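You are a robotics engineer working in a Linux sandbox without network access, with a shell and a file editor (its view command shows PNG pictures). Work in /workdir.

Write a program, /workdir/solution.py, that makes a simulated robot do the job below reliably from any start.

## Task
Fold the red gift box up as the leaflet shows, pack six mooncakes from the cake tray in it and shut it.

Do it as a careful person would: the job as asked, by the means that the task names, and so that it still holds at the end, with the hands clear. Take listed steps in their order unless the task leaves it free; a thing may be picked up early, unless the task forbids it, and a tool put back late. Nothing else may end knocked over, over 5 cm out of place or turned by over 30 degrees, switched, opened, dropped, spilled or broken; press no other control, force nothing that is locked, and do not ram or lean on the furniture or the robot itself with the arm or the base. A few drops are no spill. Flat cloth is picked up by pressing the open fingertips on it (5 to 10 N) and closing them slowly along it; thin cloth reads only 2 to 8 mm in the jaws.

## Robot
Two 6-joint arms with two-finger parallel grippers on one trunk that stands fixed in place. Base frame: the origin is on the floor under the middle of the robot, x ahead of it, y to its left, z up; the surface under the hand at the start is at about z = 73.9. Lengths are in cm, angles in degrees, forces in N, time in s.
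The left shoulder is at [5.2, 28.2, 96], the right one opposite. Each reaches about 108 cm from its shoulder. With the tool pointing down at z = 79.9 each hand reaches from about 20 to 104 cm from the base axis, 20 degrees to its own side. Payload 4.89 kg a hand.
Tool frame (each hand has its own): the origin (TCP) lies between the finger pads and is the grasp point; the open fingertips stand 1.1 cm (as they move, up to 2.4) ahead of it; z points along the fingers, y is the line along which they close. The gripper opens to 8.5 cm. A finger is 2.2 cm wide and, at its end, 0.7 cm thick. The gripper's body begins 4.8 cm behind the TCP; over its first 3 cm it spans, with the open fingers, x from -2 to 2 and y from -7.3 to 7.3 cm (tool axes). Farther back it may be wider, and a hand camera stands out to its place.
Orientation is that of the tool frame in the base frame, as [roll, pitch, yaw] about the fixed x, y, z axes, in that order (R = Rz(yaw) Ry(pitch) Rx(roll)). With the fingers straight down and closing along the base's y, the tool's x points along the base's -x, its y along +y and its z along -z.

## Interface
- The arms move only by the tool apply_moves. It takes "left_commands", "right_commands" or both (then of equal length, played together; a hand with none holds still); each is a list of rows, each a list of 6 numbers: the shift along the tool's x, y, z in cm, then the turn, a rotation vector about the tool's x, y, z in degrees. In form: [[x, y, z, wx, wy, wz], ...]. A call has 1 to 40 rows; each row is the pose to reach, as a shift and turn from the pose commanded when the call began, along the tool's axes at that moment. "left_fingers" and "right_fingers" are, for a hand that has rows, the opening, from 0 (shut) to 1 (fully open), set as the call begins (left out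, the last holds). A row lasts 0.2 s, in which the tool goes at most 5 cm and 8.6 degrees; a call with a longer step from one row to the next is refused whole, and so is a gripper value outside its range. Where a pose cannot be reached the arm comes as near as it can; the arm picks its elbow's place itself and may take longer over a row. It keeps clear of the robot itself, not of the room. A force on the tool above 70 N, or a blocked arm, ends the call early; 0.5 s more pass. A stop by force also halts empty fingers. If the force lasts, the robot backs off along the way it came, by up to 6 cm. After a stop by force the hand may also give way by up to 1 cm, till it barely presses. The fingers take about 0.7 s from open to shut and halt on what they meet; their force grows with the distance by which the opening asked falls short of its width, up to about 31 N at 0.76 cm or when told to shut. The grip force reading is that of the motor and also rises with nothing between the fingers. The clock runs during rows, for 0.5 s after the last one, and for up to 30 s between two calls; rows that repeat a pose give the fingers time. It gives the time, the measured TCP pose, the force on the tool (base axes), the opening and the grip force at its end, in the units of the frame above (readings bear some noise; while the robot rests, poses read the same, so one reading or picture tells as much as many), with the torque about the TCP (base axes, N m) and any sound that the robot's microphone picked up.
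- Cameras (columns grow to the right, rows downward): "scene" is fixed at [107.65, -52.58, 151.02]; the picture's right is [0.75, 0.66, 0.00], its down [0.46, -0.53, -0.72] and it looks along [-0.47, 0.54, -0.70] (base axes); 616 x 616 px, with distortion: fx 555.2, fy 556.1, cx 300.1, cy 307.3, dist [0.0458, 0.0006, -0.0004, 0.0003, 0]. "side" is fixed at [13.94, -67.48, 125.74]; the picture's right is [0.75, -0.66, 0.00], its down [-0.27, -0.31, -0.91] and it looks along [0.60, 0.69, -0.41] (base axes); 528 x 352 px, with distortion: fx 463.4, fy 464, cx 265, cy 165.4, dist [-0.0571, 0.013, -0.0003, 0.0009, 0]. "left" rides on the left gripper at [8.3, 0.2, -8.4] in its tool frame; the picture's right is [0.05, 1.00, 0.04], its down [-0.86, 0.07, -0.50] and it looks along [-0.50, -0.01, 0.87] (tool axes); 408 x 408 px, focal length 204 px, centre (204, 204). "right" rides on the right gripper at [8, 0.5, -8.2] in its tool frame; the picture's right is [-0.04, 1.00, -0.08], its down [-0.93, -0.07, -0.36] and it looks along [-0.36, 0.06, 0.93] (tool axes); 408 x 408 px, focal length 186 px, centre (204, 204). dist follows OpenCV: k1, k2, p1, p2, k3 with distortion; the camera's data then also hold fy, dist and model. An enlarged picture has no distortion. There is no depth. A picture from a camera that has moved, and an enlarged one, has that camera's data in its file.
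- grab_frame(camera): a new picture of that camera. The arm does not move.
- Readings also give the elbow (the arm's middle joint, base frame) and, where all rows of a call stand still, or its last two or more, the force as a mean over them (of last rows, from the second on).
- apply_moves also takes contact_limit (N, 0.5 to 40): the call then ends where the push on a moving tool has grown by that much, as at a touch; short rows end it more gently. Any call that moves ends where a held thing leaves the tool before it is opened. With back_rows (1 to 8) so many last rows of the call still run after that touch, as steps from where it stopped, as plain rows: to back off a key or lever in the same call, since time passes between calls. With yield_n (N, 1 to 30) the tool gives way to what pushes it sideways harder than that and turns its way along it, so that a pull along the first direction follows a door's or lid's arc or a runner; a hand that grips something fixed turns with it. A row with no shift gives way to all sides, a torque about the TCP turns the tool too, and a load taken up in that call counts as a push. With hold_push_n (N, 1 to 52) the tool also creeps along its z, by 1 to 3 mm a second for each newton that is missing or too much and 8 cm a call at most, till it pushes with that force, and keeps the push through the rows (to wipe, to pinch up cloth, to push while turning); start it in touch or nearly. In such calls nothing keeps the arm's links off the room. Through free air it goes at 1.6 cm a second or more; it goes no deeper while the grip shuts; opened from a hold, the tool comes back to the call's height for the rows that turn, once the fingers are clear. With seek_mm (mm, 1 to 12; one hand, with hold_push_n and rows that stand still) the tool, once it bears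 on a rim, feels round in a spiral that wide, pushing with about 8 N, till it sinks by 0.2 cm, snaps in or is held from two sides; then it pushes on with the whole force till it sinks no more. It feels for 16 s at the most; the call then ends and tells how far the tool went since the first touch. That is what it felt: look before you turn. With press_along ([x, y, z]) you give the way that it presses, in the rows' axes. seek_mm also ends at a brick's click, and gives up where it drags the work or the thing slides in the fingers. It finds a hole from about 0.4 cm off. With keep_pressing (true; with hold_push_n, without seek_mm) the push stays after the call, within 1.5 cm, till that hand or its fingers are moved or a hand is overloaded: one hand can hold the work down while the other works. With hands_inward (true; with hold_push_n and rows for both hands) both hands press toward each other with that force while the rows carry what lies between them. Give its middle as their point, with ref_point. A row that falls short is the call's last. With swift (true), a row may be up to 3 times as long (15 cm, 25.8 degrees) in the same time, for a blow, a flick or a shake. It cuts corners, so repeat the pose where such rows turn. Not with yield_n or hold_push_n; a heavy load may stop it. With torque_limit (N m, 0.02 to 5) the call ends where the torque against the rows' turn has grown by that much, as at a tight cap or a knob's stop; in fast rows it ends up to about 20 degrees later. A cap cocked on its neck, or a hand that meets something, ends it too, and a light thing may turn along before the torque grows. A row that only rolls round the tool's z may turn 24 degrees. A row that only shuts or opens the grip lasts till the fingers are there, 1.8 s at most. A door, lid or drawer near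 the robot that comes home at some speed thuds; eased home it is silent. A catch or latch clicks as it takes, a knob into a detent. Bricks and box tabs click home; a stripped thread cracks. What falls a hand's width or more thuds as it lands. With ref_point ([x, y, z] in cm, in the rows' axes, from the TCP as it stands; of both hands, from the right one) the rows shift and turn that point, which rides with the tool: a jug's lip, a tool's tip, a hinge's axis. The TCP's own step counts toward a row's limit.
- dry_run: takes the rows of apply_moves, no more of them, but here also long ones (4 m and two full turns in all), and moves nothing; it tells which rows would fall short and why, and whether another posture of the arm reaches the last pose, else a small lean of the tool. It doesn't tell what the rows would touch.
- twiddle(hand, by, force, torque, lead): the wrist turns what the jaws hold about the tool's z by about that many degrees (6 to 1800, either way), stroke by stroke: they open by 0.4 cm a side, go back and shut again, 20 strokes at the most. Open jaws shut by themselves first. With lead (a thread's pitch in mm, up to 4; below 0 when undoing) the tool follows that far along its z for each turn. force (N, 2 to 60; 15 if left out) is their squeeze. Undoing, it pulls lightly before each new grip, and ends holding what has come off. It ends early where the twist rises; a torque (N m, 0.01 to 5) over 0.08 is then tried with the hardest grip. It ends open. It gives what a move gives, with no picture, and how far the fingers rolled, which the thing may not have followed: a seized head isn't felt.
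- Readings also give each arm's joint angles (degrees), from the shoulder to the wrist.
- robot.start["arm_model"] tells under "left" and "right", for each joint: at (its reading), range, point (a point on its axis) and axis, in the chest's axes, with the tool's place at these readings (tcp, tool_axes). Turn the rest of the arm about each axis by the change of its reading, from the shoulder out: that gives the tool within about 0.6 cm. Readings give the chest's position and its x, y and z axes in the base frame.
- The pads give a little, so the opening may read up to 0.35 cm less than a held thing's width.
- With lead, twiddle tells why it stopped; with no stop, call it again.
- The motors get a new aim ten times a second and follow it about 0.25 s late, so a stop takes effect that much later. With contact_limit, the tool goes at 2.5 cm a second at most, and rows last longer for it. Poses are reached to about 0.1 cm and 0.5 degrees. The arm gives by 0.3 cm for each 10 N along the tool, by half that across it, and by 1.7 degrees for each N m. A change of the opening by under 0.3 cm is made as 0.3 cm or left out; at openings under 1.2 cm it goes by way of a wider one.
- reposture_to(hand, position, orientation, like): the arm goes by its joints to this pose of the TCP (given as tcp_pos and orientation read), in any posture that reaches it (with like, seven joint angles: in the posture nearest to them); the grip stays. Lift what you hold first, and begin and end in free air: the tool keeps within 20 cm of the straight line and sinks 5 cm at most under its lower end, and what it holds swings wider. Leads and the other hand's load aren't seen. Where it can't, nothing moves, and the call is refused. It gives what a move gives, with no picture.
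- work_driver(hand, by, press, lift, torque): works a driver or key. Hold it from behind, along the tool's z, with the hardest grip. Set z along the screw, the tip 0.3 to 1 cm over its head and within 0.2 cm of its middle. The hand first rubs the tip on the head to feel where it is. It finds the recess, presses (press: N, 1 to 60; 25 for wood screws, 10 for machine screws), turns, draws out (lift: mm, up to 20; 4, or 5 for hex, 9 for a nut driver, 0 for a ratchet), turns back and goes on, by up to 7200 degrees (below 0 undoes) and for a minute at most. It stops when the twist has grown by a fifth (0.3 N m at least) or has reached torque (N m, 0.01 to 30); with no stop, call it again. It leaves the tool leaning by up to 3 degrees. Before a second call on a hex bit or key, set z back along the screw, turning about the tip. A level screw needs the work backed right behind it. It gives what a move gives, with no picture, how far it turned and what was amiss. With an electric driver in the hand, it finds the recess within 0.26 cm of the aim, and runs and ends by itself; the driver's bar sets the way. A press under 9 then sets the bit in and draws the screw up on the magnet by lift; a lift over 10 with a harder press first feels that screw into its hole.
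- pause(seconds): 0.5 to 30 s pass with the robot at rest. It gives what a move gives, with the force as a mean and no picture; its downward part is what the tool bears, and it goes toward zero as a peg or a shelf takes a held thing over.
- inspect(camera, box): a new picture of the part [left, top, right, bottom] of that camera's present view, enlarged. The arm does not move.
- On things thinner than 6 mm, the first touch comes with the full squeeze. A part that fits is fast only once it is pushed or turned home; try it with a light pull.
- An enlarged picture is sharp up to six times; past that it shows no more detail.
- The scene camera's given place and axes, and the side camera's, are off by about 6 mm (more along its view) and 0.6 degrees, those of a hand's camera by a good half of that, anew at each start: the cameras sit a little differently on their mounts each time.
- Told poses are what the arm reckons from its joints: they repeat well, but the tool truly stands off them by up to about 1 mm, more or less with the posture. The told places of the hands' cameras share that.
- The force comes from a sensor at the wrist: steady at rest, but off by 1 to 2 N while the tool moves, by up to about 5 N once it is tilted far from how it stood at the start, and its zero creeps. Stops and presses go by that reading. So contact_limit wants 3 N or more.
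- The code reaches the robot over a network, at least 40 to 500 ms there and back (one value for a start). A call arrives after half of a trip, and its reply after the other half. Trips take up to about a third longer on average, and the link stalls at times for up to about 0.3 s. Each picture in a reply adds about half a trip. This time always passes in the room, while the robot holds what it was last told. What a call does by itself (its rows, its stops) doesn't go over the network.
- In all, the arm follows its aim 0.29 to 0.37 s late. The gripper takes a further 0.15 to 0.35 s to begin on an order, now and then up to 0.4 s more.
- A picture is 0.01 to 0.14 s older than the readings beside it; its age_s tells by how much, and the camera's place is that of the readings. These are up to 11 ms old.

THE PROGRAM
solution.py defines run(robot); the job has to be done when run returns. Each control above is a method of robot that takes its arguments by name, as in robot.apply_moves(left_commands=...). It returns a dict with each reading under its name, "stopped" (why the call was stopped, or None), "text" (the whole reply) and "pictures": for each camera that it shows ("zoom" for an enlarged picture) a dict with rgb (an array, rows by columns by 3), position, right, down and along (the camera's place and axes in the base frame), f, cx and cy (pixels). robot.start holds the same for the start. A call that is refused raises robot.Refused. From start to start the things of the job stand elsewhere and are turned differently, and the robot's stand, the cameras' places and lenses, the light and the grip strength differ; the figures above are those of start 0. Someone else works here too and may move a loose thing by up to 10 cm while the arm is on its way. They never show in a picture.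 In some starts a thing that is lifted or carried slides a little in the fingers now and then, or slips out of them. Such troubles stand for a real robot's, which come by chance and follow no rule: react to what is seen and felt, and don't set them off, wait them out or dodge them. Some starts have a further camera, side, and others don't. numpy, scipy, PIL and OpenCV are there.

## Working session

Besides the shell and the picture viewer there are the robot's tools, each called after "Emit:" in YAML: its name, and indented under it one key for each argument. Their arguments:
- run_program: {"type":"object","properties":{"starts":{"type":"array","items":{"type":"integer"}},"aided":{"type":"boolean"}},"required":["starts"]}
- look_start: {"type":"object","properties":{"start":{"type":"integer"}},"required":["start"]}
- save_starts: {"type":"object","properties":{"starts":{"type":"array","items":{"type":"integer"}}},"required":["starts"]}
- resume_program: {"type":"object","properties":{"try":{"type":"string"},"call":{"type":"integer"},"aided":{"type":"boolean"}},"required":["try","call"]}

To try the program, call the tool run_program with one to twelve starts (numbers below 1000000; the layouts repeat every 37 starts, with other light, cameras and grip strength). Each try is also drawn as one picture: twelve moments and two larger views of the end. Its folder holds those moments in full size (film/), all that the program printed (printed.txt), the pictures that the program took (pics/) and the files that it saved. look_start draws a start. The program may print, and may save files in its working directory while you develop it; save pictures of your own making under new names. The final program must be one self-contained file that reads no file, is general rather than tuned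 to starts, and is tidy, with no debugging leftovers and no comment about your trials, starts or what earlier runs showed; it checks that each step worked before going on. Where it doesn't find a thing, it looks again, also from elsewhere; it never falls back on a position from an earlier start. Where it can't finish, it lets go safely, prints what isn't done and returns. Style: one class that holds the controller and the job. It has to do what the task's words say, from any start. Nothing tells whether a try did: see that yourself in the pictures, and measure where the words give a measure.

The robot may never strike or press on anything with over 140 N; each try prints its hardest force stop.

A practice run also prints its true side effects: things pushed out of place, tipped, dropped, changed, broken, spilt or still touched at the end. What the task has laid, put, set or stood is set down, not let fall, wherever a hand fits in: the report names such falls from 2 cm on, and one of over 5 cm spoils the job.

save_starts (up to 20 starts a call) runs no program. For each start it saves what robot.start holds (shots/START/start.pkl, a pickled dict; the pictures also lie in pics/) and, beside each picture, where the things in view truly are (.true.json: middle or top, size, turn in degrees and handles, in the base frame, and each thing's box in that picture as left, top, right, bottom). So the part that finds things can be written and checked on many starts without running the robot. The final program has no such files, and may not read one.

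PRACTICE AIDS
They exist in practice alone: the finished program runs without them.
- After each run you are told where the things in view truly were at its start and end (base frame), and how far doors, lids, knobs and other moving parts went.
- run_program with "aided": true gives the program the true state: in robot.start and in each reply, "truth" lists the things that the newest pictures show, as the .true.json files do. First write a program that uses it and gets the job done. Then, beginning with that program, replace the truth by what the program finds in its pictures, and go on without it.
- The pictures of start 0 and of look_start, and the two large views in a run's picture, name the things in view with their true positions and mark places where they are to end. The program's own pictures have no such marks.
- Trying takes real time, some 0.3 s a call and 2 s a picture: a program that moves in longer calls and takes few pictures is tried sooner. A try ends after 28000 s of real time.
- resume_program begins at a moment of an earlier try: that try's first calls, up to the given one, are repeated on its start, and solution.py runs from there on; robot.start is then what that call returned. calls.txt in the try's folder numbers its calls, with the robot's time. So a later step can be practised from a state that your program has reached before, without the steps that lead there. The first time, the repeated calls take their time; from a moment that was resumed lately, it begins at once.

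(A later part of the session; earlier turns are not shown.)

```bash
cd /workdir && cat src/b_arms.py && cat src/z_run.py && cat mc.py
```

```text
class BoxPacker:
    """The controller of both arms, their eyes and the job."""

    def __init__(self, robot):
        self.robot = robot
        self.reading = robot.start
        self.aim = {hand: self.measured(hand) for hand in HANDS}
        self.jaws = {hand: min(self.width(hand), 8.5) for hand in HANDS}
        self.lens = {hand: np.linalg.inv(self.aim[hand]) @ self.camera_pose(robot.start["pictures"][hand]) for hand in HANDS}
        self.mount_error = {camera: np.zeros(6) for camera in robot.start["pictures"]}
        self.overviews = {camera: self.view(camera, picture) for camera, picture in robot.start["pictures"].items()}
        self.warm_level = {}  # camera -> warmth that parts wood, card and cakes from floor, tray and leaflet
        self.card_red = {}  # camera -> redness of the table and of the card
        self.table = 74.0
        self.place = None  # x, y and yaw of the box
        self.angles = dict.fromkeys(PANELS, 0.0)
        self.bent = set()  # panels whose creases have been worked on
        self.table_edge = None  # inward normal and offset of the edge next to the robot
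        self.room = np.zeros(3), np.full((1, 1, 1), 99.0)  # a grid's corner and its distances from things
        self.stages = [dict(stage) for stage in STAGES]  # what is still to be folded
        self.ways = {}  # step -> the ways to do it
        self.cakes = []  # x, y and height of the foot of those that are still to be packed
        self.axis = None  # yaw of the next cake's axis, if that cake stands on its rim
        self.tried = []  # yaws at which the hand has gone for a cake since it last packed one
        self.slipped = False  # whether a cake has left the jaws on its way
        self.slots = list(SLOTS)  # places in the box that are still empty
        self.tray = None  # x and y where the cakes were last seen
        self.packer = "right"  # the hand that fetches the cakes
        self.setbacks = 0  # since the last step that worked; each makes the hands give things a wider berth
        self.clicks = 0  # how many the microphone has picked up
        self.cake_size = np.array([4.6, 2.6])  # diameter and height, until they are measured

    # ---------------------------------------------------------------- readings and motion

    def measured(self, hand):
        rotation = Rotation.from_euler("xyz", self.reading[hand + "_orientation"], degrees=True)
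        return pose(self.reading[hand + "_tcp_pos"], rotation.as_matrix())

    def force(self, hand):
        return np.array(self.reading.get(hand + "_mean force", self.reading[hand + "_wrist_force"]))

    def width(self, hand):
        return self.reading[hand + "_gripper_width"]

    def squeeze(self, hand):
        return self.reading[hand + "_finger_force"]

    def move(self, paths=None, jaws=None, step=4.5, dwell=0, touch=None):
        """Takes hands through lists of poses, together, and tells whether they got to the end.

        A push that grows by `touch` ends the move; a grip that slackens only interrupts it.
        """
        jaws = dict(jaws or {})
        paths = {hand: [self.aim[hand]] for hand in jaws} | (paths or {})
        count = max(map(len, paths.values())) + dwell
        rows = subdivide({hand: [self.aim[hand], *path] + [path[-1]] * (count - len(path))
                          for hand, path in paths.items()}, step)
        self.jaws.update(jaws)
        done, total = 0, len(next(iter(rows.values())))
        while done < total:
            order = {"contact_limit": touch} if touch else {}
            order |= {hand + "_fingers": float(np.clip(jaws.pop(hand) / 8.5, 0, 1)) for hand in list(jaws)}
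            for hand in rows:
                steps = np.linalg.inv(self.aim[hand]) @ np.array(rows[hand][done:done + 40])
                turns = Rotation.from_matrix(steps[:, :3, :3]).as_rotvec(degrees=True)
                order[hand + "_commands"] = np.hstack([steps[:, :3, 3], turns]).tolist()
            self.reading = self.robot.apply_moves(**order)
            self.clicks += self.reading["text"].count("click")
            why = self.reading["stopped"]
            for hand in rows:
                self.aim[hand] = self.measured(hand) if why else rows[hand][done:done + 40][-1]
            if not why:
                done += 40
            elif "left the tool" in why:
                row = re.search(r"row (\d+)", why)
                done += max(1, int(row[1]) - 2) if row else 1
                rows_left = subdivide({hand: [self.aim[hand], *rows[hand][min(done, total - 1):]] for hand in rows}, step)
                rows, done, total = rows_left, 0, len(next(iter(rows_left.values())))
            elif touch:
                return False
            else:
                raise RuntimeError(why)
        return True

    # ---------------------------------------------------------------- reach and clearance

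    def hand_spheres(self, hand, opening):
        """Spheres (x, y, z, radius) in the tool frame that cover a hand and its camera, fingers first."""
        pad, tip = opening / 2, finger_length(opening)
        finger = [(x, pad + y, tip - z, r) for y, z, r in ((0.4, 0.5, 0.55), (0.55, 1.7, 0.65), (0.7, 3.1, 0.8))
                  for x in (-0.55, 0.55)]
        finger += [(x, pad + 0.75, tip - 4.6, 0.95) for x in (-1.1, 1.1)]
        finger += [(0, pad + 2.4, tip - 5.3, 0.9), (0, 4.1 + 0.58 * pad, -4.6 - 0.42 * pad, 1.1),
                   (0, 5.5 + 0.15 * pad, -6.3 - 0.56 * pad, 1.2), (0, 1 + pad / 2, -5.2, 2.1), (0, 1.6, -8.4, 3.1)]
        spheres = [(x, side * y, z, r) for x, y, z, r in finger for side in (-1, 1)]
        spheres += [(0, 0, -11.7, 4.2), (0, 0, -15.7, 4.4), (0, 0, -20, 4.6), (0, 0, -24.2, 5), (0, 0, -27.5, 4.5)]
        spheres += [(-4.5, 0, -12, 2.7), (5.5, 0, -10.5, 1.5), (*carry(self.lens[hand], -1.6 * Z), 2.7)]
        return np.array(spheres)

    def posture(self, hand, tcps, opening):
        """For each TCP pose, the centres of the spheres that cover arm and hand; their radii; the reach to spare."""
        tcps = np.reshape(tcps, (-1, 4, 4))
        side, shoulder = OUTWARD[hand], SHOULDERS[hand]
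        wrist = tcps[:, :3, 3] - 24.2 * tcps[:, :3, 2]
        dx, dy = (wrist - shoulder)[:, :2].T
        heading = np.arctan2(dy, dx) + side * np.arcsin(np.minimum(1, 13.4 / np.hypot(dx, dy)))
        across = np.stack([-np.sin(heading), np.cos(heading), 0 * heading], 1)
        link = unit(np.cross(tcps[:, :3, 2], across))
        knee = wrist - 10 * link
        forearm_end = knee + side * 13.4 * across
        span = np.linalg.norm(forearm_end - shoulder, axis=1)
        way = unit(forearm_end - shoulder)
        along = np.minimum(42.5, (span ** 2 + 42.5 ** 2 - 39.2 ** 2) / (2 * span))[:, None]
        elbow = shoulder + along * way + np.sqrt(42.5 ** 2 - along ** 2) * np.cross(way, across)
        roll = np.degrees(np.arccos(np.clip(-np.sum(tcps[:, :3, 0] * link, 1), -1, 1)))
        arm = [wrist - 5 * link, knee, knee - 3 * link] + [knee + side * d * across for d in (6, 11, 15)]
        arm += [*np.linspace(forearm_end, elbow, 7)[1:], *np.linspace(elbow, shoulder, 7)[:5] - side * 12 * across]
        own = self.hand_spheres(hand, opening)
        centres = np.einsum("nij,kj->nki", tcps[:, :3, :3], own[:, :3]) + tcps[:, None, :3, 3]
        return (np.concatenate([centres, np.stack(arm, 1)], 1), np.append(own[:, 3], np.repeat([4.8, 6, 4.8, 7], [4, 2, 5, 6])),
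                np.minimum(80.7 - span, (168 - roll) / 4))

    def box_points(self, angles):
        """Points in the box frame on the rims of the panels."""
        frames = fold(angles)
        return np.vstack([carry(frames[name], rim) for name, (rim, _) in RIMS.items()])

    def clearance(self, parts, frames=np.eye(4), obstacles=None, charted=True):
        """For each frame and pose, the least room to the arms' reach, to things about and to each other.

        Where several frames are given they are the box's, and the arms are kept off its walls too.
        """
        shape = *np.shape(frames)[:-2], max(len(part.poses) for part in parts)
        bodies, room = [], np.inf
        for hand, opening, poses in parts:
            centres, radii, spare = self.posture(hand, frames[..., None, :, :] @ np.array(poses), opening)
            if charted:
                spare = np.minimum(spare, np.min(self.elbow_room(centres) - radii, 1) - 0.5 - 0.4 * self.setbacks)
            if obstacles is not None:
                spare = np.minimum(spare, [np.min(cdist(body, obstacles).min(1) - radii) for body in centres])
            if frames.ndim == 3:
                boxes = np.repeat(frames, len(poses), 0)
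                arm = (centres[:, radii > 4] - boxes[:, None, :3, 3]) @ boxes[:, :3, :3]
                apart = np.linalg.norm(arm - np.clip(arm, [-10, -7.2, 0], [10, 26.2, WALL]), axis=-1)
                spare = np.minimum(spare, np.min(apart - radii[radii > 4], 1))
            staying = np.minimum(np.arange(shape[-1]), len(poses) - 1)
            room = np.minimum(room, spare.reshape(*shape[:-1], len(poses))[..., staying])
            bodies.append((centres.reshape(*shape[:-1], len(poses), len(radii), 3)[..., staying, :, :], radii))
        for (one, one_radii), (other, other_radii) in itertools.combinations(bodies, 2):
            for index in zip(*np.nonzero(np.broadcast_to(room.min(-1, keepdims=True) > -3, shape))):
                room[index] = min(room[index], np.min(cdist(one[index], other[index]) - one_radii[:, None] - other_radii))
        return room

    def lifted(self, tcp, height=HOVER):
        return pose(Z * max(0, self.table + height - tcp[2, 3])) @ tcp

    def beside_box(self, hand, back=9, aside=16):
        """A point so far from the box toward the robot and toward the hand's own side."""
        return self.place[:2] + [-back, OUTWARD[hand] * aside]

    def lookout(self, hand, point, yaw=0, height=26):
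        """An upright pose over a point, or as near to that as the hand reaches."""
        shoulder = SHOULDERS[hand][:2]
        way = point[:2] - shoulder
        return pose([*(shoulder + way * min(1, 85 / np.linalg.norm(way))), self.table + height], attitude(yaw))

    def rest(self, hand):
        """A pose on the hand's own side of the box and of the robot, out of the other hand's way."""
        x, y = self.beside_box(hand, 20, 30)
        return self.lookout(hand, np.array([x, OUTWARD[hand] * max(OUTWARD[hand] * y, 25)]), height=18)

    def travel(self, goals, jaws=None):
        """Takes the hands to their goals through free air; a hand without a goal goes to its rest."""
        rests = {hand: self.rest(hand) for hand in HANDS}
        goals, jaws = rests | goals, jaws or {}
        box = carry(self.box_frame(), self.box_points(self.angles))
        best, least = None, -0.6
        for height, route in itertools.product((HOVER, 19, 27), ROUTES):
            paths = {}
            for hand, order in zip(HANDS, route.split()):
                stops = self.aim[hand], rests[hand], goals[hand]
                paths[hand] = [stops[0], *(self.lifted(stops[int(k)], height) for k in order), stops[2]]
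            rows = subdivide(paths, 2)
            room = self.clearance([Part(hand, jaws.get(hand, self.jaws[hand]), rows[hand]) for hand in HANDS], obstacles=box)
            spare = room.min() - min(1, room[0], room[-1])
            if spare > least:
                best, least = paths, spare
            if spare > -0.2:
                break
        if best is None:
            raise RuntimeError("the hands have no free way")
        self.move({hand: path[1:] for hand, path in best.items()}, jaws, dwell=1)
        self.aim = {hand: self.measured(hand) for hand in HANDS}  # a stop under load leaves the aim uncertain

    def withdraw(self):
        """Lifts both hands straight up, clear of the walls."""
        self.move({hand: [self.lifted(self.aim[hand])] for hand in HANDS})

    def work(self, paths=None, jaws=None, **options):
        """A move with poses in the box frame."""
        return self.move({hand: list(self.box_frame() @ np.array(path)) for hand, path in (paths or {}).items()}, jaws, **options)


def run(robot):
    BoxPacker(robot).run()
# Monte Carlo of the planning with real charts: the box drifts, the chart is shifted a little
import os; os.environ['OMP_NUM_THREADS']=os.environ['OPENBLAS_NUM_THREADS']='1'
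from rv import *
import multiprocessing as mp, traceback
from layouts import truth
cv2.setNumThreads(1)
exec(open('mock.py').read().split('for i,q in')[0].split('from t2 import load')[1])
def one(a):
    run,seed=a; rng=np.random.default_rng([seed,int(run.split('start')[1])]); d='/workdir/runs/'+run
    cks=sorted(int(f.split('ck_')[1][:-4]) for f in glob.glob(d+'/ck_*')); S=[pickle.load(open(f'{d}/ck_{n}.pkl','rb')) for n in cks]
    p=BoxPacker.__new__(BoxPacker); p.__dict__.update(dict(axis=None,tried=[],slipped=False,packer='right',clicks=0)|S[0]); p.ways={}; p.setbacks=0
    (c,dist),p.overviews=pickle.load(open(d+'/room.pkl','rb')); p.room=(c+[*rng.normal(0,.5,2),0],dist); p.table_edge=p.table_edge+[0,0,rng.normal(0,.3)]
    p.robot=Robot({k:v for k,v in p.reading.items() if 'mean' not in k}); p.robot.table=p.table
    tc=[np.array([*c['centre'][:2],TRAY]) for c in truth(int(run.split('start')[1])%37)['cakes']]
    p.spot_cakes=lambda v,m,r,f=TRAY:[c for c in tc if np.linalg.norm(c[:2]-m[:2])<r]; p.measure_cakes=lambda v,c,resize=False:c
    def look(*a,**k):
        if len(p.slots)==6: p.place=p.place+rng.normal(0,[.2,.2,.8])
    p.survey=lambda:None; p.looks_red=lambda *a:False; p.look=look; p.snap=lambda *a,**k:None; p.chart_table=lambda v:None
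    lay,slide,lg,choose=p.lay_cake,p.slide,p.let_go,p.choose; notes=[]; n=[0]; worst=[(9,'')]
    def lay2(slot,yaw,lean):
        j=np.argmin([np.linalg.norm(c[:2]-p.aim[p.packer][:2,3]) for c in tc]); tc[j]=carry(p.box_frame(),slot)-p.table*Z; return lay(slot,yaw,lean)
    def slide2(place,handle):
        n[0]+=1; I=np.linalg.inv(p.box_frame()); inside=[p.in_box(c) for c in tc]
        if any(inside): notes.append('slid packed')
        if p.under_tray(): p.place=place+rng.normal(0,[1,1,3])
        else: slide(place,handle); p.place=p.place+rng.normal(0,[.2,.2,.5] if handle.opening else [.7,.7,3])
        for j in np.flatnonzero(inside): tc[j]=carry(p.box_frame()@I,tc[j])
    def lg2(): notes.append(traceback.format_exc().strip().split('\n')[-1][14:][-28:]); lg()
    def ch2(st):
        name,parts=choose(st); worst.append((round(float(p.rate_step(name,[p.place])[1][0]),1),name)); return name,parts
    p.lay_cake,p.slide,p.let_go,p.choose=lay2,slide2,lg2,ch2
    try: p.do_job(); ok=True
    except RuntimeError as e: ok=False
    return run,seed,ok,n[0],min(worst),sorted(set(notes))
if __name__=='__main__':
    runs={}
    for d in sorted(glob.glob('runs/0[4-9]*/room.pkl')):
        r=d.split('/')[1]; L=open(f'runs/{r}/log.txt').read()
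        if 'calib' in L: runs.setdefault(int(r.split('start')[1])%37,[]).append(r)
    print(len(runs),'layouts; missing',[k for k in range(37) if k not in runs])
    jobs=[(r[-1-s%len(r)],s) for k,r in sorted(runs.items()) for s in range(int(sys.argv[1])) if len(sys.argv)<3 or str(k) in sys.argv[2:]]
    with mp.Pool() as P: R=[r for r in P.map(one,jobs,1) if r]
    print(len(R),'tries',sum(r[2] for r in R),'ok; slides',np.bincount([r[3] for r in R]))
    for r in R:
        if not r[2] or r[5] or r[4][0]<-0.3 or r[3]>5: print(int(r[0].split('start')[1])%37,*r)
```

```bash
cd /workdir && cat src/g_pack.py && cat src/f_fold.py
```

```text
    # ---------------------------------------------------------------- packing

    def in_box(self, point):
        return np.all(np.abs(carry(np.linalg.inv(self.box_frame()), point)[:2]) < (9.6, 7.2))

    def filled(self):
        """For each place in the box, whether a cake has been laid there."""
        return cdist(SLOTS, np.reshape(self.slots, (-1, 3))).all(1)

    def view_cakes(self, middle):
        """Views of a spot on the table from two sides and from afar."""
        hand, views = self.packer, []
        for yaw in (-60, 20):
            self.travel({hand: self.lookout(hand, middle, OUTWARD[hand] * yaw, 20)}, {hand: 8.5})
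            views.append(self.snap(hand))
        return [*views, self.snap("scene", np.append(middle[:2], self.table))]

    def find_cakes(self):
        """Looks for the cakes that are not yet in the box, from above their last place and on the way to the box."""
        for middle in (self.tray, (self.tray + self.place[:2]) / 2, carry(self.box_frame(), -25 * Y)[:2]):
            views = self.view_cakes(middle)
            found = [cake for cake in self.spot_cakes(views, middle, 26)
                     if not self.in_box(cake) and self.inland(cake) > 0 and not self.looks_red(views, cake)]
            if found:
                self.cakes = self.measure_cakes(views[:2], found[:len(self.slots)], resize=len(found) >= CAKES)
                self.tray = np.mean(self.cakes, 0)[:2]
                return
        raise RuntimeError("no further cake is to be found")

    def count_cakes(self):
        """Looks which places in the box are still empty, and notes the cakes that lie where none was laid."""
        views = self.view_cakes(self.place)[:2]
        self.look()
        found = [cake for cake in self.spot_cakes(views, self.place, 12, CARD)
                 if self.in_box(cake) and not self.looks_red(views, cake)][:CAKES]
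        slack = 1.3 if len(found) == CAKES else 0.8
        apart = cdist(np.reshape(found, (-1, 3))[:, :2], carry(self.box_frame(), SLOTS)[:, :2]) > slack
        apart |= ~self.filled()
        self.slots = [slot for slot, empty in zip(SLOTS, apart.all(0)) if empty]
        self.cakes, self.axis = [cake for cake, astray in zip(found, apart.all(1)) if astray], None
        if self.slipped and self.slots:
            self.spot_standing(views, np.array(SLOTS)[self.filled()])

    def grasp_for(self, cake, slot):
        """The yaw and lean that reach a cake and its slot and leave the fingers most room, and that room."""
        yaws = np.arange(-90, 91, 15) - 30 * OUTWARD[self.packer]
        if self.axis is not None:
            yaws = [yaw for yaw in range(-120, 121, 5) if abs(sin(yaw - self.axis)) < 0.2]
        options = list(itertools.product(yaws, CAKE_LEANS))
        picks = np.array([on_cake(cake + self.table * Z, *option) for option in options])
        drops = [self.box_frame() @ on_cake(slot, slot_yaw(slot), lean) for _, lean in options]
        opening = self.cake_size[0] + 1.1
        room = self.clearance([Part(self.packer, opening, [*(pose(4 * Z) @ picks), *drops])]).reshape(2, -1).min(0)
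        others = [other + self.table * Z for other in self.cakes if other is not cake]
        others += list(carry(self.box_frame(), SLOTS)[self.filled()])
        things = np.vstack([carry(self.box_frame(), self.box_points(self.angles)),
                            *(other + COMPASS * self.cake_size[0] / 2 + 2 * Z for other in others)])
        spheres = self.hand_spheres(self.packer, opening)
        free = [np.min(cdist(carry(pick, spheres[:, :3]), things).min(1) - spheres[:, 3]) for pick in picks]
        effort = [abs(yaw - self.place[2] - slot_yaw(slot)) / 600 + lean / 50 for yaw, lean in options]
        failed = [sum(cos(yaw - tried) ** 4 for tried in self.tried) / 3 for yaw, _ in options]
        best = np.argmax(3 * np.minimum(room, 0) + np.minimum(free, 0.5) - effort - failed)
        return *options[best], min(room[best], free[best])

    def order_cakes(self):
        """Puts first the cake that is best taken next, and a place that none of the others lies in the way of."""
        def urgency(cake):
            beyond_reach = max(0, -self.posture(self.packer, on_cake(cake + self.table * Z, 0, 0), 0)[2][0])
            return max(0, -self.grasp_for(cake, self.slots[0])[2]), -beyond_reach, np.linalg.norm(cake[:2] - self.place[:2])

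        def crowding(slot):
            return sum(max(0, 5 - np.linalg.norm((carry(self.box_frame(), slot) - cake)[:2])) for cake in self.cakes[1:])

        self.cakes = sorted(self.cakes, key=urgency)
        self.slots = sorted(self.slots, key=crowding)

    def pick_cake(self, cake, yaw, lean):
        """Takes a cake; tells how many quarter turns it is from lying face up, or None if it has gone."""
        above = self.lifted(on_cake(cake + self.table * Z, yaw, lean), 12)
        self.travel({self.packer: above}, {self.packer: self.cake_size[0] + 1.1})
        quarters = 1
        for height in (3, 0):
            if self.axis is None:
                views = [self.snap(self.packer)]
                seen = [spot for spot in self.spot_cakes(views, cake, 4, cake[2]) if np.linalg.norm(spot - cake) < 1]
                if not seen:
                    return None
                cake = self.measure_cakes(views, seen[:1])[0]
                quarters = 2 if self.slipped and not self.shows_pattern(views[0], cake) else 0
            if not self.move({self.packer: [on_cake(cake + (self.table + up) * Z, yaw, lean) for up in (3, height)]}, touch=4):
                raise RuntimeError("the fingers met something beside a cake")
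        self.grip_cake()
        return quarters

    def mean_squeeze(self):
        """The force of the jaws on a cake, which is near the noise and so is read several times."""
        return np.mean([self.robot.pause(seconds=0.5)[self.packer + "_finger_force"] for _ in range(4)])

    def grip_cake(self):
        """Narrows the grip till it just bears the cake, and lifts that a little; a millimetre more would dent it."""
        hand, grasp = self.packer, self.aim[self.packer]
        for opening in self.cake_size[0] + np.arange(0.27, -0.9, -0.015):
            self.move(jaws={hand: opening}, dwell=2)
            if self.squeeze(hand) > 0.6 and self.mean_squeeze() > 1.15:
                self.move({hand: [pose(Z) @ grasp]}, step=0.5)
                if self.mean_squeeze() > 0.9:
                    return
                self.move({hand: [grasp]}, step=0.5)
            self.move(jaws={hand: opening + 0.4}, dwell=1)  # the jaws make a small step only after a larger one
        raise RuntimeError("the jaws found no cake")

    def holds_cake(self):
        return self.squeeze(self.packer) > 0.65 or self.mean_squeeze() > 0.3

    def set_down(self, tcp):
        """Eases the hand down to a pose in the box frame and frees the cake; tells whether that was still in the jaws."""
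        held = self.holds_cake()
        for height, step, touch in ((1.5, 1.5, None), (0, 0.15, 3)):
            if held:
                self.work({self.packer: [pose(height * Z) @ tcp]}, step=step, touch=touch)
                held = self.holds_cake()
        self.move(jaws={self.packer: self.jaws[self.packer] + 0.9}, dwell=2)
        self.slipped |= not held
        return held

    def lay_cake(self, foot, yaw, lean):
        """Carries the held cake to a point of the box frame, low but for the front wall, and sets it down."""
        start = np.linalg.inv(self.box_frame()) @ self.aim[self.packer]
        low, high = TRAY + 2 * CAKE_MIDDLE + 0.8, WALL + 1.3
        crossing = np.array([[foot[0], -12, low], [foot[0], -12, high], [foot[0], -2.6, high]])
        inward = int(self.in_box(carry(self.box_frame(), foot))) - int(self.in_box(self.aim[self.packer][:3, 3]))
        path = [on_cake(stop, yaw, lean) for stop in (*(crossing[::inward] if inward else []), foot + low * Z)]
        start[2, 3] = path[0][2, 3]
        self.work({self.packer: [start, start, *path]}, step=2.5)
        return self.set_down(on_cake(foot, yaw, lean))

    def turning_spot(self):
        """A point before the box and a yaw, in the box frame, that leave room to tip a cake over, or None."""
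        box, idle = self.box_frame(), Part(OTHER[self.packer], 8.5, [self.aim[OTHER[self.packer]]])
        solid = np.vstack([carry(box, self.box_points(self.angles)), *self.level_grid(self.place, 6, 2, WALL)]) + 2 * Z
        spots = np.array(list(itertools.product(range(-21, 19, 3), range(-13, -56, -3), [0])))
        options, rooms = list(itertools.product(spots[self.inland(carry(box, spots)) > 4], range(-120, 121, 20))), []
        for spot, yaw in options:
            way = [on_cake(point + WALL * Z, yaw, 0) for point in np.linspace([spot[0], -12, 0], spot, 4) + 3 * Z]
            sweep = [on_cake(spot + Z, yaw, tilt) for tilt in QUARTER_TURN[::5]]
            rooms.append(self.clearance([Part(self.packer, 6, box @ np.array(way + sweep)), idle], obstacles=solid).min())
        best = np.argmax(np.minimum(rooms, 2) - [np.linalg.norm(spot) / 100 for spot, _ in options])
        return options[best] if rooms[best] > -0.6 else None

    def turn_over(self, spot, yaw, lean, quarters):
        """Lays the held cake on a spot, and there tips it by one or two quarter turns."""
        on_rim = spot + (self.cake_size[0] / 2 - CAKE_MIDDLE) * Z
        turns = [(spot, on_rim, 0.35), (on_rim, spot, -0.35)][-quarters:]
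        held = self.lay_cake(turns[0][0], yaw, lean)
        for before, after, aside in turns:
            if held:
                deeper = pose([aside, 0, 0.4])  # the pads cover the cake's middle, and their corners clear the table
                self.work({self.packer: [on_cake(before, yaw, tilt) @ deeper for tilt in QUARTER_TURN[::-1] if tilt < lean]})
                self.grip_cake()
                self.work({self.packer: [on_cake(on_rim + Z / 2, yaw, tilt) @ deeper for tilt in QUARTER_TURN]}, step=1)
                lean = QUARTER_TURN[-1]
                held = self.set_down(on_cake(after, yaw, lean) @ deeper)
        self.withdraw()
        self.cakes, self.axis = [carry(self.box_frame(), spot) - self.table * Z], None

    def pack_cake(self):
        """Takes one cake to an empty place, and looks into the box after a slip or a setback and after the last one."""
        ways = self.packing_ways()
        (index,), _ = self.rate(ways, [self.place])
        self.packer = ways[index][0].hand
        if self.setbacks and not self.cakes:
            self.count_cakes()
        if not self.cakes:
            self.find_cakes()
        self.order_cakes()
        slot = self.slots[0]
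        yaw, lean, _ = self.grasp_for(self.cakes[0], slot)
        self.tried.append(yaw)
        quarters = self.pick_cake(self.cakes.pop(0), yaw, lean)
        if quarters:
            if spot := self.turning_spot():
                return self.turn_over(*spot, lean, quarters)
            print("There is no room to turn a fallen cake face up; it is packed as it lies.")
        laid = quarters is not None and self.lay_cake(slot, slot_yaw(slot), lean)
        if laid:
            self.slots, self.tried = self.slots[1:], []
        self.withdraw()
        if laid and self.slots:
            self.look()
        else:
            self.count_cakes()

    # ---------------------------------------------------------------- the job

    def do_step(self, name, parts, expected):
        """Works one crease and sees that its panel stays where it should."""
        action, slack = {"side": (self.fold_up, 12), "wing": (self.fold_up, 7), "flap": (self.fold_up, 16),
                         "ear": (self.fold_ear, 20), "front": (self.raise_front, 15), "inner": (self.roll_front, 20),
                         "back": (self.crease_back, 12), "lid": (self.shut_lid, 5)}[name.removesuffix(" wall").split()[-1]]
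        self.take_up(parts)
        self.bent.add(name)
        action(name, *parts)
        self.angles[name] = expected
        self.withdraw()
        outermost = "front wall" if name == "inner wall" else name
        self.look([outermost])
        if self.angles[outermost] < expected - slack:
            raise RuntimeError(f"the {name} did not stay folded")
        if name == "inner wall":
            self.angles |= dict.fromkeys(LOCKED, 90)
            self.bent -= LOCKED
        elif name == "back wall":
            self.bent.discard("flap")
        elif name.endswith(("ear", "wing")):
            self.angles[name] = expected
            self.bent.remove(name)

    def let_go(self):
        """Opens the jaws a little and lifts the hands off the work."""
        self.move(jaws={hand: min(8.5, self.width(hand) + 1.3) for hand in HANDS}, dwell=2)
        self.withdraw()

    def do_job(self):
        """Goes through the leaflet's steps, packing the cakes before the last; after a setback it looks and tries again."""
        self.survey()
        for _ in range(60):
            try:
                name, parts = self.choose(self.stages)
                if name == "lid" and self.slots:
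                    self.pack_cake()
                    continue
                self.do_step(name, parts, self.stages[0][name])
                del self.stages[0][name]
                self.stages, self.setbacks = [stage for stage in self.stages if stage], 0
                if not self.stages:
                    return self.travel({})
            except RuntimeError:
                self.setbacks += 1
                if self.setbacks > 5:
                    raise
                self.let_go()
                self.cakes = []
                self.look([name for name in PANELS if name in self.bent])
                if self.setbacks % 2 == 0:
                    self.chart_table(self.look_round(26))
        raise RuntimeError("the work makes no headway")

    def run(self):
        try:
            self.do_job()
            print("The box is folded, packed with six mooncakes and shut.")
        except (RuntimeError, ValueError, self.robot.Refused) as trouble:
            left = ", ".join(name for stage in self.stages for name in stage)
            print(f"Not done, as {trouble}. Still to fold: {left}. Cakes still to pack: {len(self.slots)}.")
            with contextlib.suppress(RuntimeError, self.robot.Refused):
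                self.let_go()

    # ---------------------------------------------------------------- folding

    def take_up(self, parts):
        """Brings the hands over their first poses, sees that the box is still there and lowers them."""
        planned = self.place
        above = {part.hand: self.lifted(self.box_frame() @ part.poses[0]) for part in parts}
        self.travel(above, {part.hand: part.opening for part in parts})
        self.look()
        if np.linalg.norm((self.place - planned) * [1, 1, 0.3]) > 1.2:
            raise RuntimeError("the box has been moved")
        if any(gap(self.aim[hand], above[hand])[0] > 1 for hand in above):
            self.travel(above)
        lowest = {hand: [pose(Z * (poses[0][2, 3] < 3)) @ poses[0]] for hand, _, poses in parts}
        if not self.work(lowest, touch=10, dwell=2):
            raise RuntimeError("a hand met something on its way down")

    def hold(self, part):
        """Shuts open jaws on the wall between them, or presses shut ones on the card; gives the hand's pose."""
        tcp = part.poses[:2][-1] if part.opening else pose(-1.1 * Z) @ part.poses[0]
        unloaded = self.force(part.hand)
        self.work({part.hand: [tcp]}, {part.hand: 0}, step=0.5, dwell=3)
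        if part.opening and self.width(part.hand) < 0.02:
            raise RuntimeError("the jaws found no wall to hold")
        if not part.opening and (self.force(part.hand) - unloaded)[2] < 6:
            raise RuntimeError("the holding hand feels no table")
        return tcp

    def tray_stop(self, handle):
        """The right hand's part in pinning the tray down, in the widest gap between its cakes."""
        self.find_cakes()
        cakes, self.cakes = np.array(self.cakes) + self.table * Z, []
        spots = self.level_grid(self.tray, 4, 0.25, TRAY).reshape(-1, 3)
        spots = spots[np.sort(cdist(spots, cakes))[:, :4].max(1) < 6.2]
        if len(cakes) < 4 or len(spots) == 0:
            raise RuntimeError("the tray has no place for a finger")
        spot = spots[cdist(spots, cakes).min(1).argmax()]
        tops = np.vstack([cake + COMPASS * self.cake_size[0] / 2 + self.cake_size[1] * Z for cake in cakes])
        stops = [Part("right", 0, [np.linalg.inv(self.box_frame()) @ fingertip(spot + 0.25 * Z, attitude(yaw, (-lean, 0)))])
                 for lean in (0, 12) for yaw in range(-45, 91, 15)]
        return max(stops, key=lambda stop: min(self.clearance([stop], self.box_frame(), tops, charted=False)[0],
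                                               self.clearance([handle, stop], self.box_frame(), charted=False).min()))

    def slide(self, place, handle):
        """Slides the box along the table toward a place; a tray that would go along is pinned down lightly."""
        stops = [self.tray_stop(handle)] if self.under_tray() else []
        self.take_up([handle, *stops])
        for stop in stops:
            if self.work({stop.hand: [pose(-1 * Z) @ stop.poses[0]]}, step=0.15, touch=3):
                raise RuntimeError("the finger found no tray")
            self.move({stop.hand: [pose(-0.16 * Z) @ self.aim[stop.hand]]})
        hand, opening, _ = handle
        tcp = self.hold(handle)
        shift = place - self.place
        if opening:
            tcp = pose(0.15 * Z) @ tcp
        else:
            tcp = pose(-1.1 * len(stops) * Z) @ tcp
            shift[:2] *= 1.25 if stops else 1.15  # pressed card lags behind the fingers
        self.work({hand: [tcp]}, step=0.4)
        count = int(np.linalg.norm(shift * [1, 1, 0.3])) + 2
        self.move({hand: list(self.box_frame(np.linspace(self.place, self.place + shift, count)) @ tcp)}, dwell=1)
        self.place = place
        self.move(jaws={hand: opening}, dwell=2)
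        self.withdraw()
        self.look()
        if stops:
            self.chart_table(self.look_round(26))

    def hook_edge(self, name, hand, depth):
        """Pushes a panel's cut edge toward its crease, so that it clings to the fingers, and lifts it."""
        if self.angles[name] > 10:
            arc = np.linspace(min(self.angles[name], 60), 60, 6)
            path = [(depth + 0.6, depth * sin(arc[0]) - 0.7)]
            path += [(depth * cos(angle) - 0.3, depth * sin(angle) - 0.7) for angle in arc]
            self.work({hand: [hooking(name, *point) for point in path]}, step=1)
            return
        unloaded = self.force(hand)
        self.work({hand: [hooking(name, depth + 0.6, -0.2)]}, step=0.3, dwell=2)
        ground = carry(self.measured(hand), finger_length(0) * Z)[2] - self.table
        push, wanted = (0.4, 7) if depth > WALL else (0.55, 9)

        def stroke(points, **options):
            self.work({hand: [hooking(name, out, ground + up) for out, up in points]}, **options)

        stroke([(depth + 0.3, -0.1), (depth - push, -0.1), (depth - push, 0.35)], step=0.2, dwell=2)
        felt = (self.force(hand) - unloaded) @ self.box_frame()[:3, :3] @ PANELS[name][2]
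        push += np.clip((wanted - felt) / 25, -0.25, 0.25)
        stroke([(depth + 0.2, 0.2), (depth + 0.2, -0.15), (depth - push, -0.1)], step=0.2)
        arc = np.arange(0, 61, 5)
        radii = depth - np.interp(arc, [20, 60], [push, 0.25])
        stroke(zip(radii * cos(arc), radii * sin(arc) - 0.05))

    def fold_up(self, name, worker, holder):
        """Raises a side, a wing or the flap and bends it far over, so that it springs back to upright."""
        depth, over = {"side": (WALL, 166), "wing": (BRIM, 176), "flap": (BRIM, 160)}[name.split()[-1]]
        self.hold(holder)
        self.hook_edge(name, worker.hand, depth)
        self.work({worker.hand: [overbending(name, depth, angle) for angle in np.linspace(90, over, 6)]}, step=1, dwell=1)
        back = [overbending(name, depth, angle) for angle in np.linspace(over, 90, 4)]
        self.work({worker.hand: [*back, hooking(name, 2, 3.5)]}, step=1.5)
        splayed = {ear: -28 for ear, panel in PANELS.items() if panel[0] == name}
        self.angles |= splayed
        self.bent |= set(splayed)

    def fold_ear(self, name, worker, holder):
        """Sweeps an ear in while its side is held, and pinches it flat, so that it springs back to square."""
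        hand, opening, lean = worker.hand, 4.5, attitude_of(worker.poses[0])[2]

        def arc(angles):
            return [at_ear(name, 3.2 * sin(angle) - opening / 2 - 0.4, 3.2 * cos(angle), lean) for angle in angles]

        self.hold(holder)
        self.work({hand: arc([0])}, step=1.5)
        self.work({hand: [*arc(range(0, 121, 20)), at_ear(name, 0.3, -2.6, lean)]}, {hand: opening}, step=1.2)
        self.move(jaws={hand: 0.8}, dwell=3)
        self.move(jaws={hand: opening}, dwell=2)
        self.work({hand: arc((120, 90, 60, 40))})
        self.move(jaws={holder.hand: holder.opening}, dwell=2)

    def raise_front(self, name, worker, holder):
        """Stands the front wall up against the ears and lets it spring back, so that a finger fits under it."""
        self.hold(holder)
        self.hook_edge(name, worker.hand, FRONT)
        path = (2.5, 9.3), (0, 9), (0, 9), (0, 9), (2.5, 9), (6, 7.5), (11, 6)
        self.work({worker.hand: [hooking(name, *point) for point in path]}, step=1.5)

    def roll_front(self, name, worker, holder):
        """Rolls the inner wall over the front ears, clamps it to the front wall and presses its tabs home.

        The leading finger pushes on the inner wall while the other one keeps the front wall up.
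        """
        opening, lean = worker.opening, attitude_of(worker.poses[0])[1]
        creases = "front wall", "wall top", "inner wall"
        start = np.minimum([self.angles[crease] for crease in creases], [90, 30, 30])
        states = [*np.linspace(start, [90, *start[1:]], 5), *np.linspace([90, *start[1:]], [90, 45, 45], 7)[1:]]
        spots = [carry(fold(self.angles | dict(zip(creases, state)))[name], -15.7 * Y) for state in states]
        self.hold(holder)
        self.clicks = 0
        self.work({"right": [rolling(y, z, lean, 35, -opening / 2) for _, y, z in spots]}, step=1)
        self.angles |= dict.fromkeys(creases, 46)
        self.bent |= set(creases)
        for width, tilt, z in ((3.4, 18, 2.7), (2.4, 0, 1.7), (2.4, 0, 0.6), (1.8, 0, 0.6), (1.4, 0, 0.6), (1.1, 0, 0.6)):
            self.work({"right": [rolling(-7.3, z, lean, tilt, width / 2)]}, {"right": width}, step=0.6, dwell=2)
            if self.width("right") > width + 0.6:
                break
        else:
            self.work({"right": [clamping()]}, step=1)
            self.move(jaws={"right": 0, "left": holder.opening}, dwell=3)
            self.work({"left": [pose(6 * Z) @ holder.poses[1]]})
            self.work({"left": [on_ridge(8.5), on_ridge(6.3)]}, {"left": 0}, dwell=2)
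            for height, width in ((4.5, 0), (4.5, 0.7), (4.5, 0), (5.2, 0), (3.7, 0), (3.7, 0.7), (3.7, 0)):
                self.work({"left": [on_ridge(height)]}, {"right": width}, step=0.25, dwell=3)
                if self.clicks > 1:
                    break
            self.work({"left": [on_ridge(8.5)]}, step=1)
        self.move(jaws={"right": 3 if self.clicks else 8.5}, dwell=3)
        self.move({"right": [self.lifted(self.aim["right"], 8.5)]})
        if not self.clicks:
            raise RuntimeError("the inner wall's tabs did not click home")
        self.angles |= dict.fromkeys(LOCKED, 90)

    def crease_back(self, name, worker, holder):
        """Swings lid and back wall up by the flap, so that they stay raised enough for a finger."""
        hand = worker.hand
        self.hold(holder)
        self.work({hand: [on_flap(0)]}, step=2)
        self.hold(Part(hand, worker.opening, [on_flap(0)]))
        self.work({hand: [on_flap(angle) for angle in range(5, 96, 5)]})
        self.work({hand: [on_flap(angle) for angle in range(90, 29, -5)]})
        self.move(jaws={hand: worker.opening, holder.hand: holder.opening}, dwell=3)
        self.work({hand: [on_flap(30) @ pose(-5 * Z)]})
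        self.angles["flap"] = 44

    def shut_lid(self, name, worker, helper):
        """Raises the back wall, lowers the lid with its wings inside, tucks the flap in and presses the lid home."""
        self.work({"right": [poking("right", -7.35, 3.8)]}, step=1)
        lowest = min(18, self.angles["back wall"] - 8)
        self.work({"left": [under_lid(lowest - 3, 23)] + [under_lid(angle) for angle in np.linspace(lowest, 85, 14)]
                   + [on_lid(0, 11.5), on_lid(0)]}, step=2)
        self.work({"left": [on_lid(angle) for angle in range(5, 51, 5)]})
        self.angles |= {"back wall": 90, "flap": 90}
        self.bent.add("flap")
        self.work({"right": [poking("right", -12, 6), poking("right", -12, 12)]})
        self.work({"left": [on_lid(56), on_lid(62)]}, step=1)
        self.work({"right": [tucking(62, flap) for flap in range(90, -1, -10)]}, step=1)
        lids, radii = (67, 72, 77), (3, 2.6, 1.9)
        self.work({"left": [on_lid(lid) for lid in lids],
                   "right": [tucking(lid, -3, radius) for lid, radius in zip(lids, radii)]}, step=0.5)
        self.work({"right": [poking("right", -13, 8)]})
        self.work({"left": [on_lid(84), on_lid(90)]}, step=0.4, dwell=3)
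```

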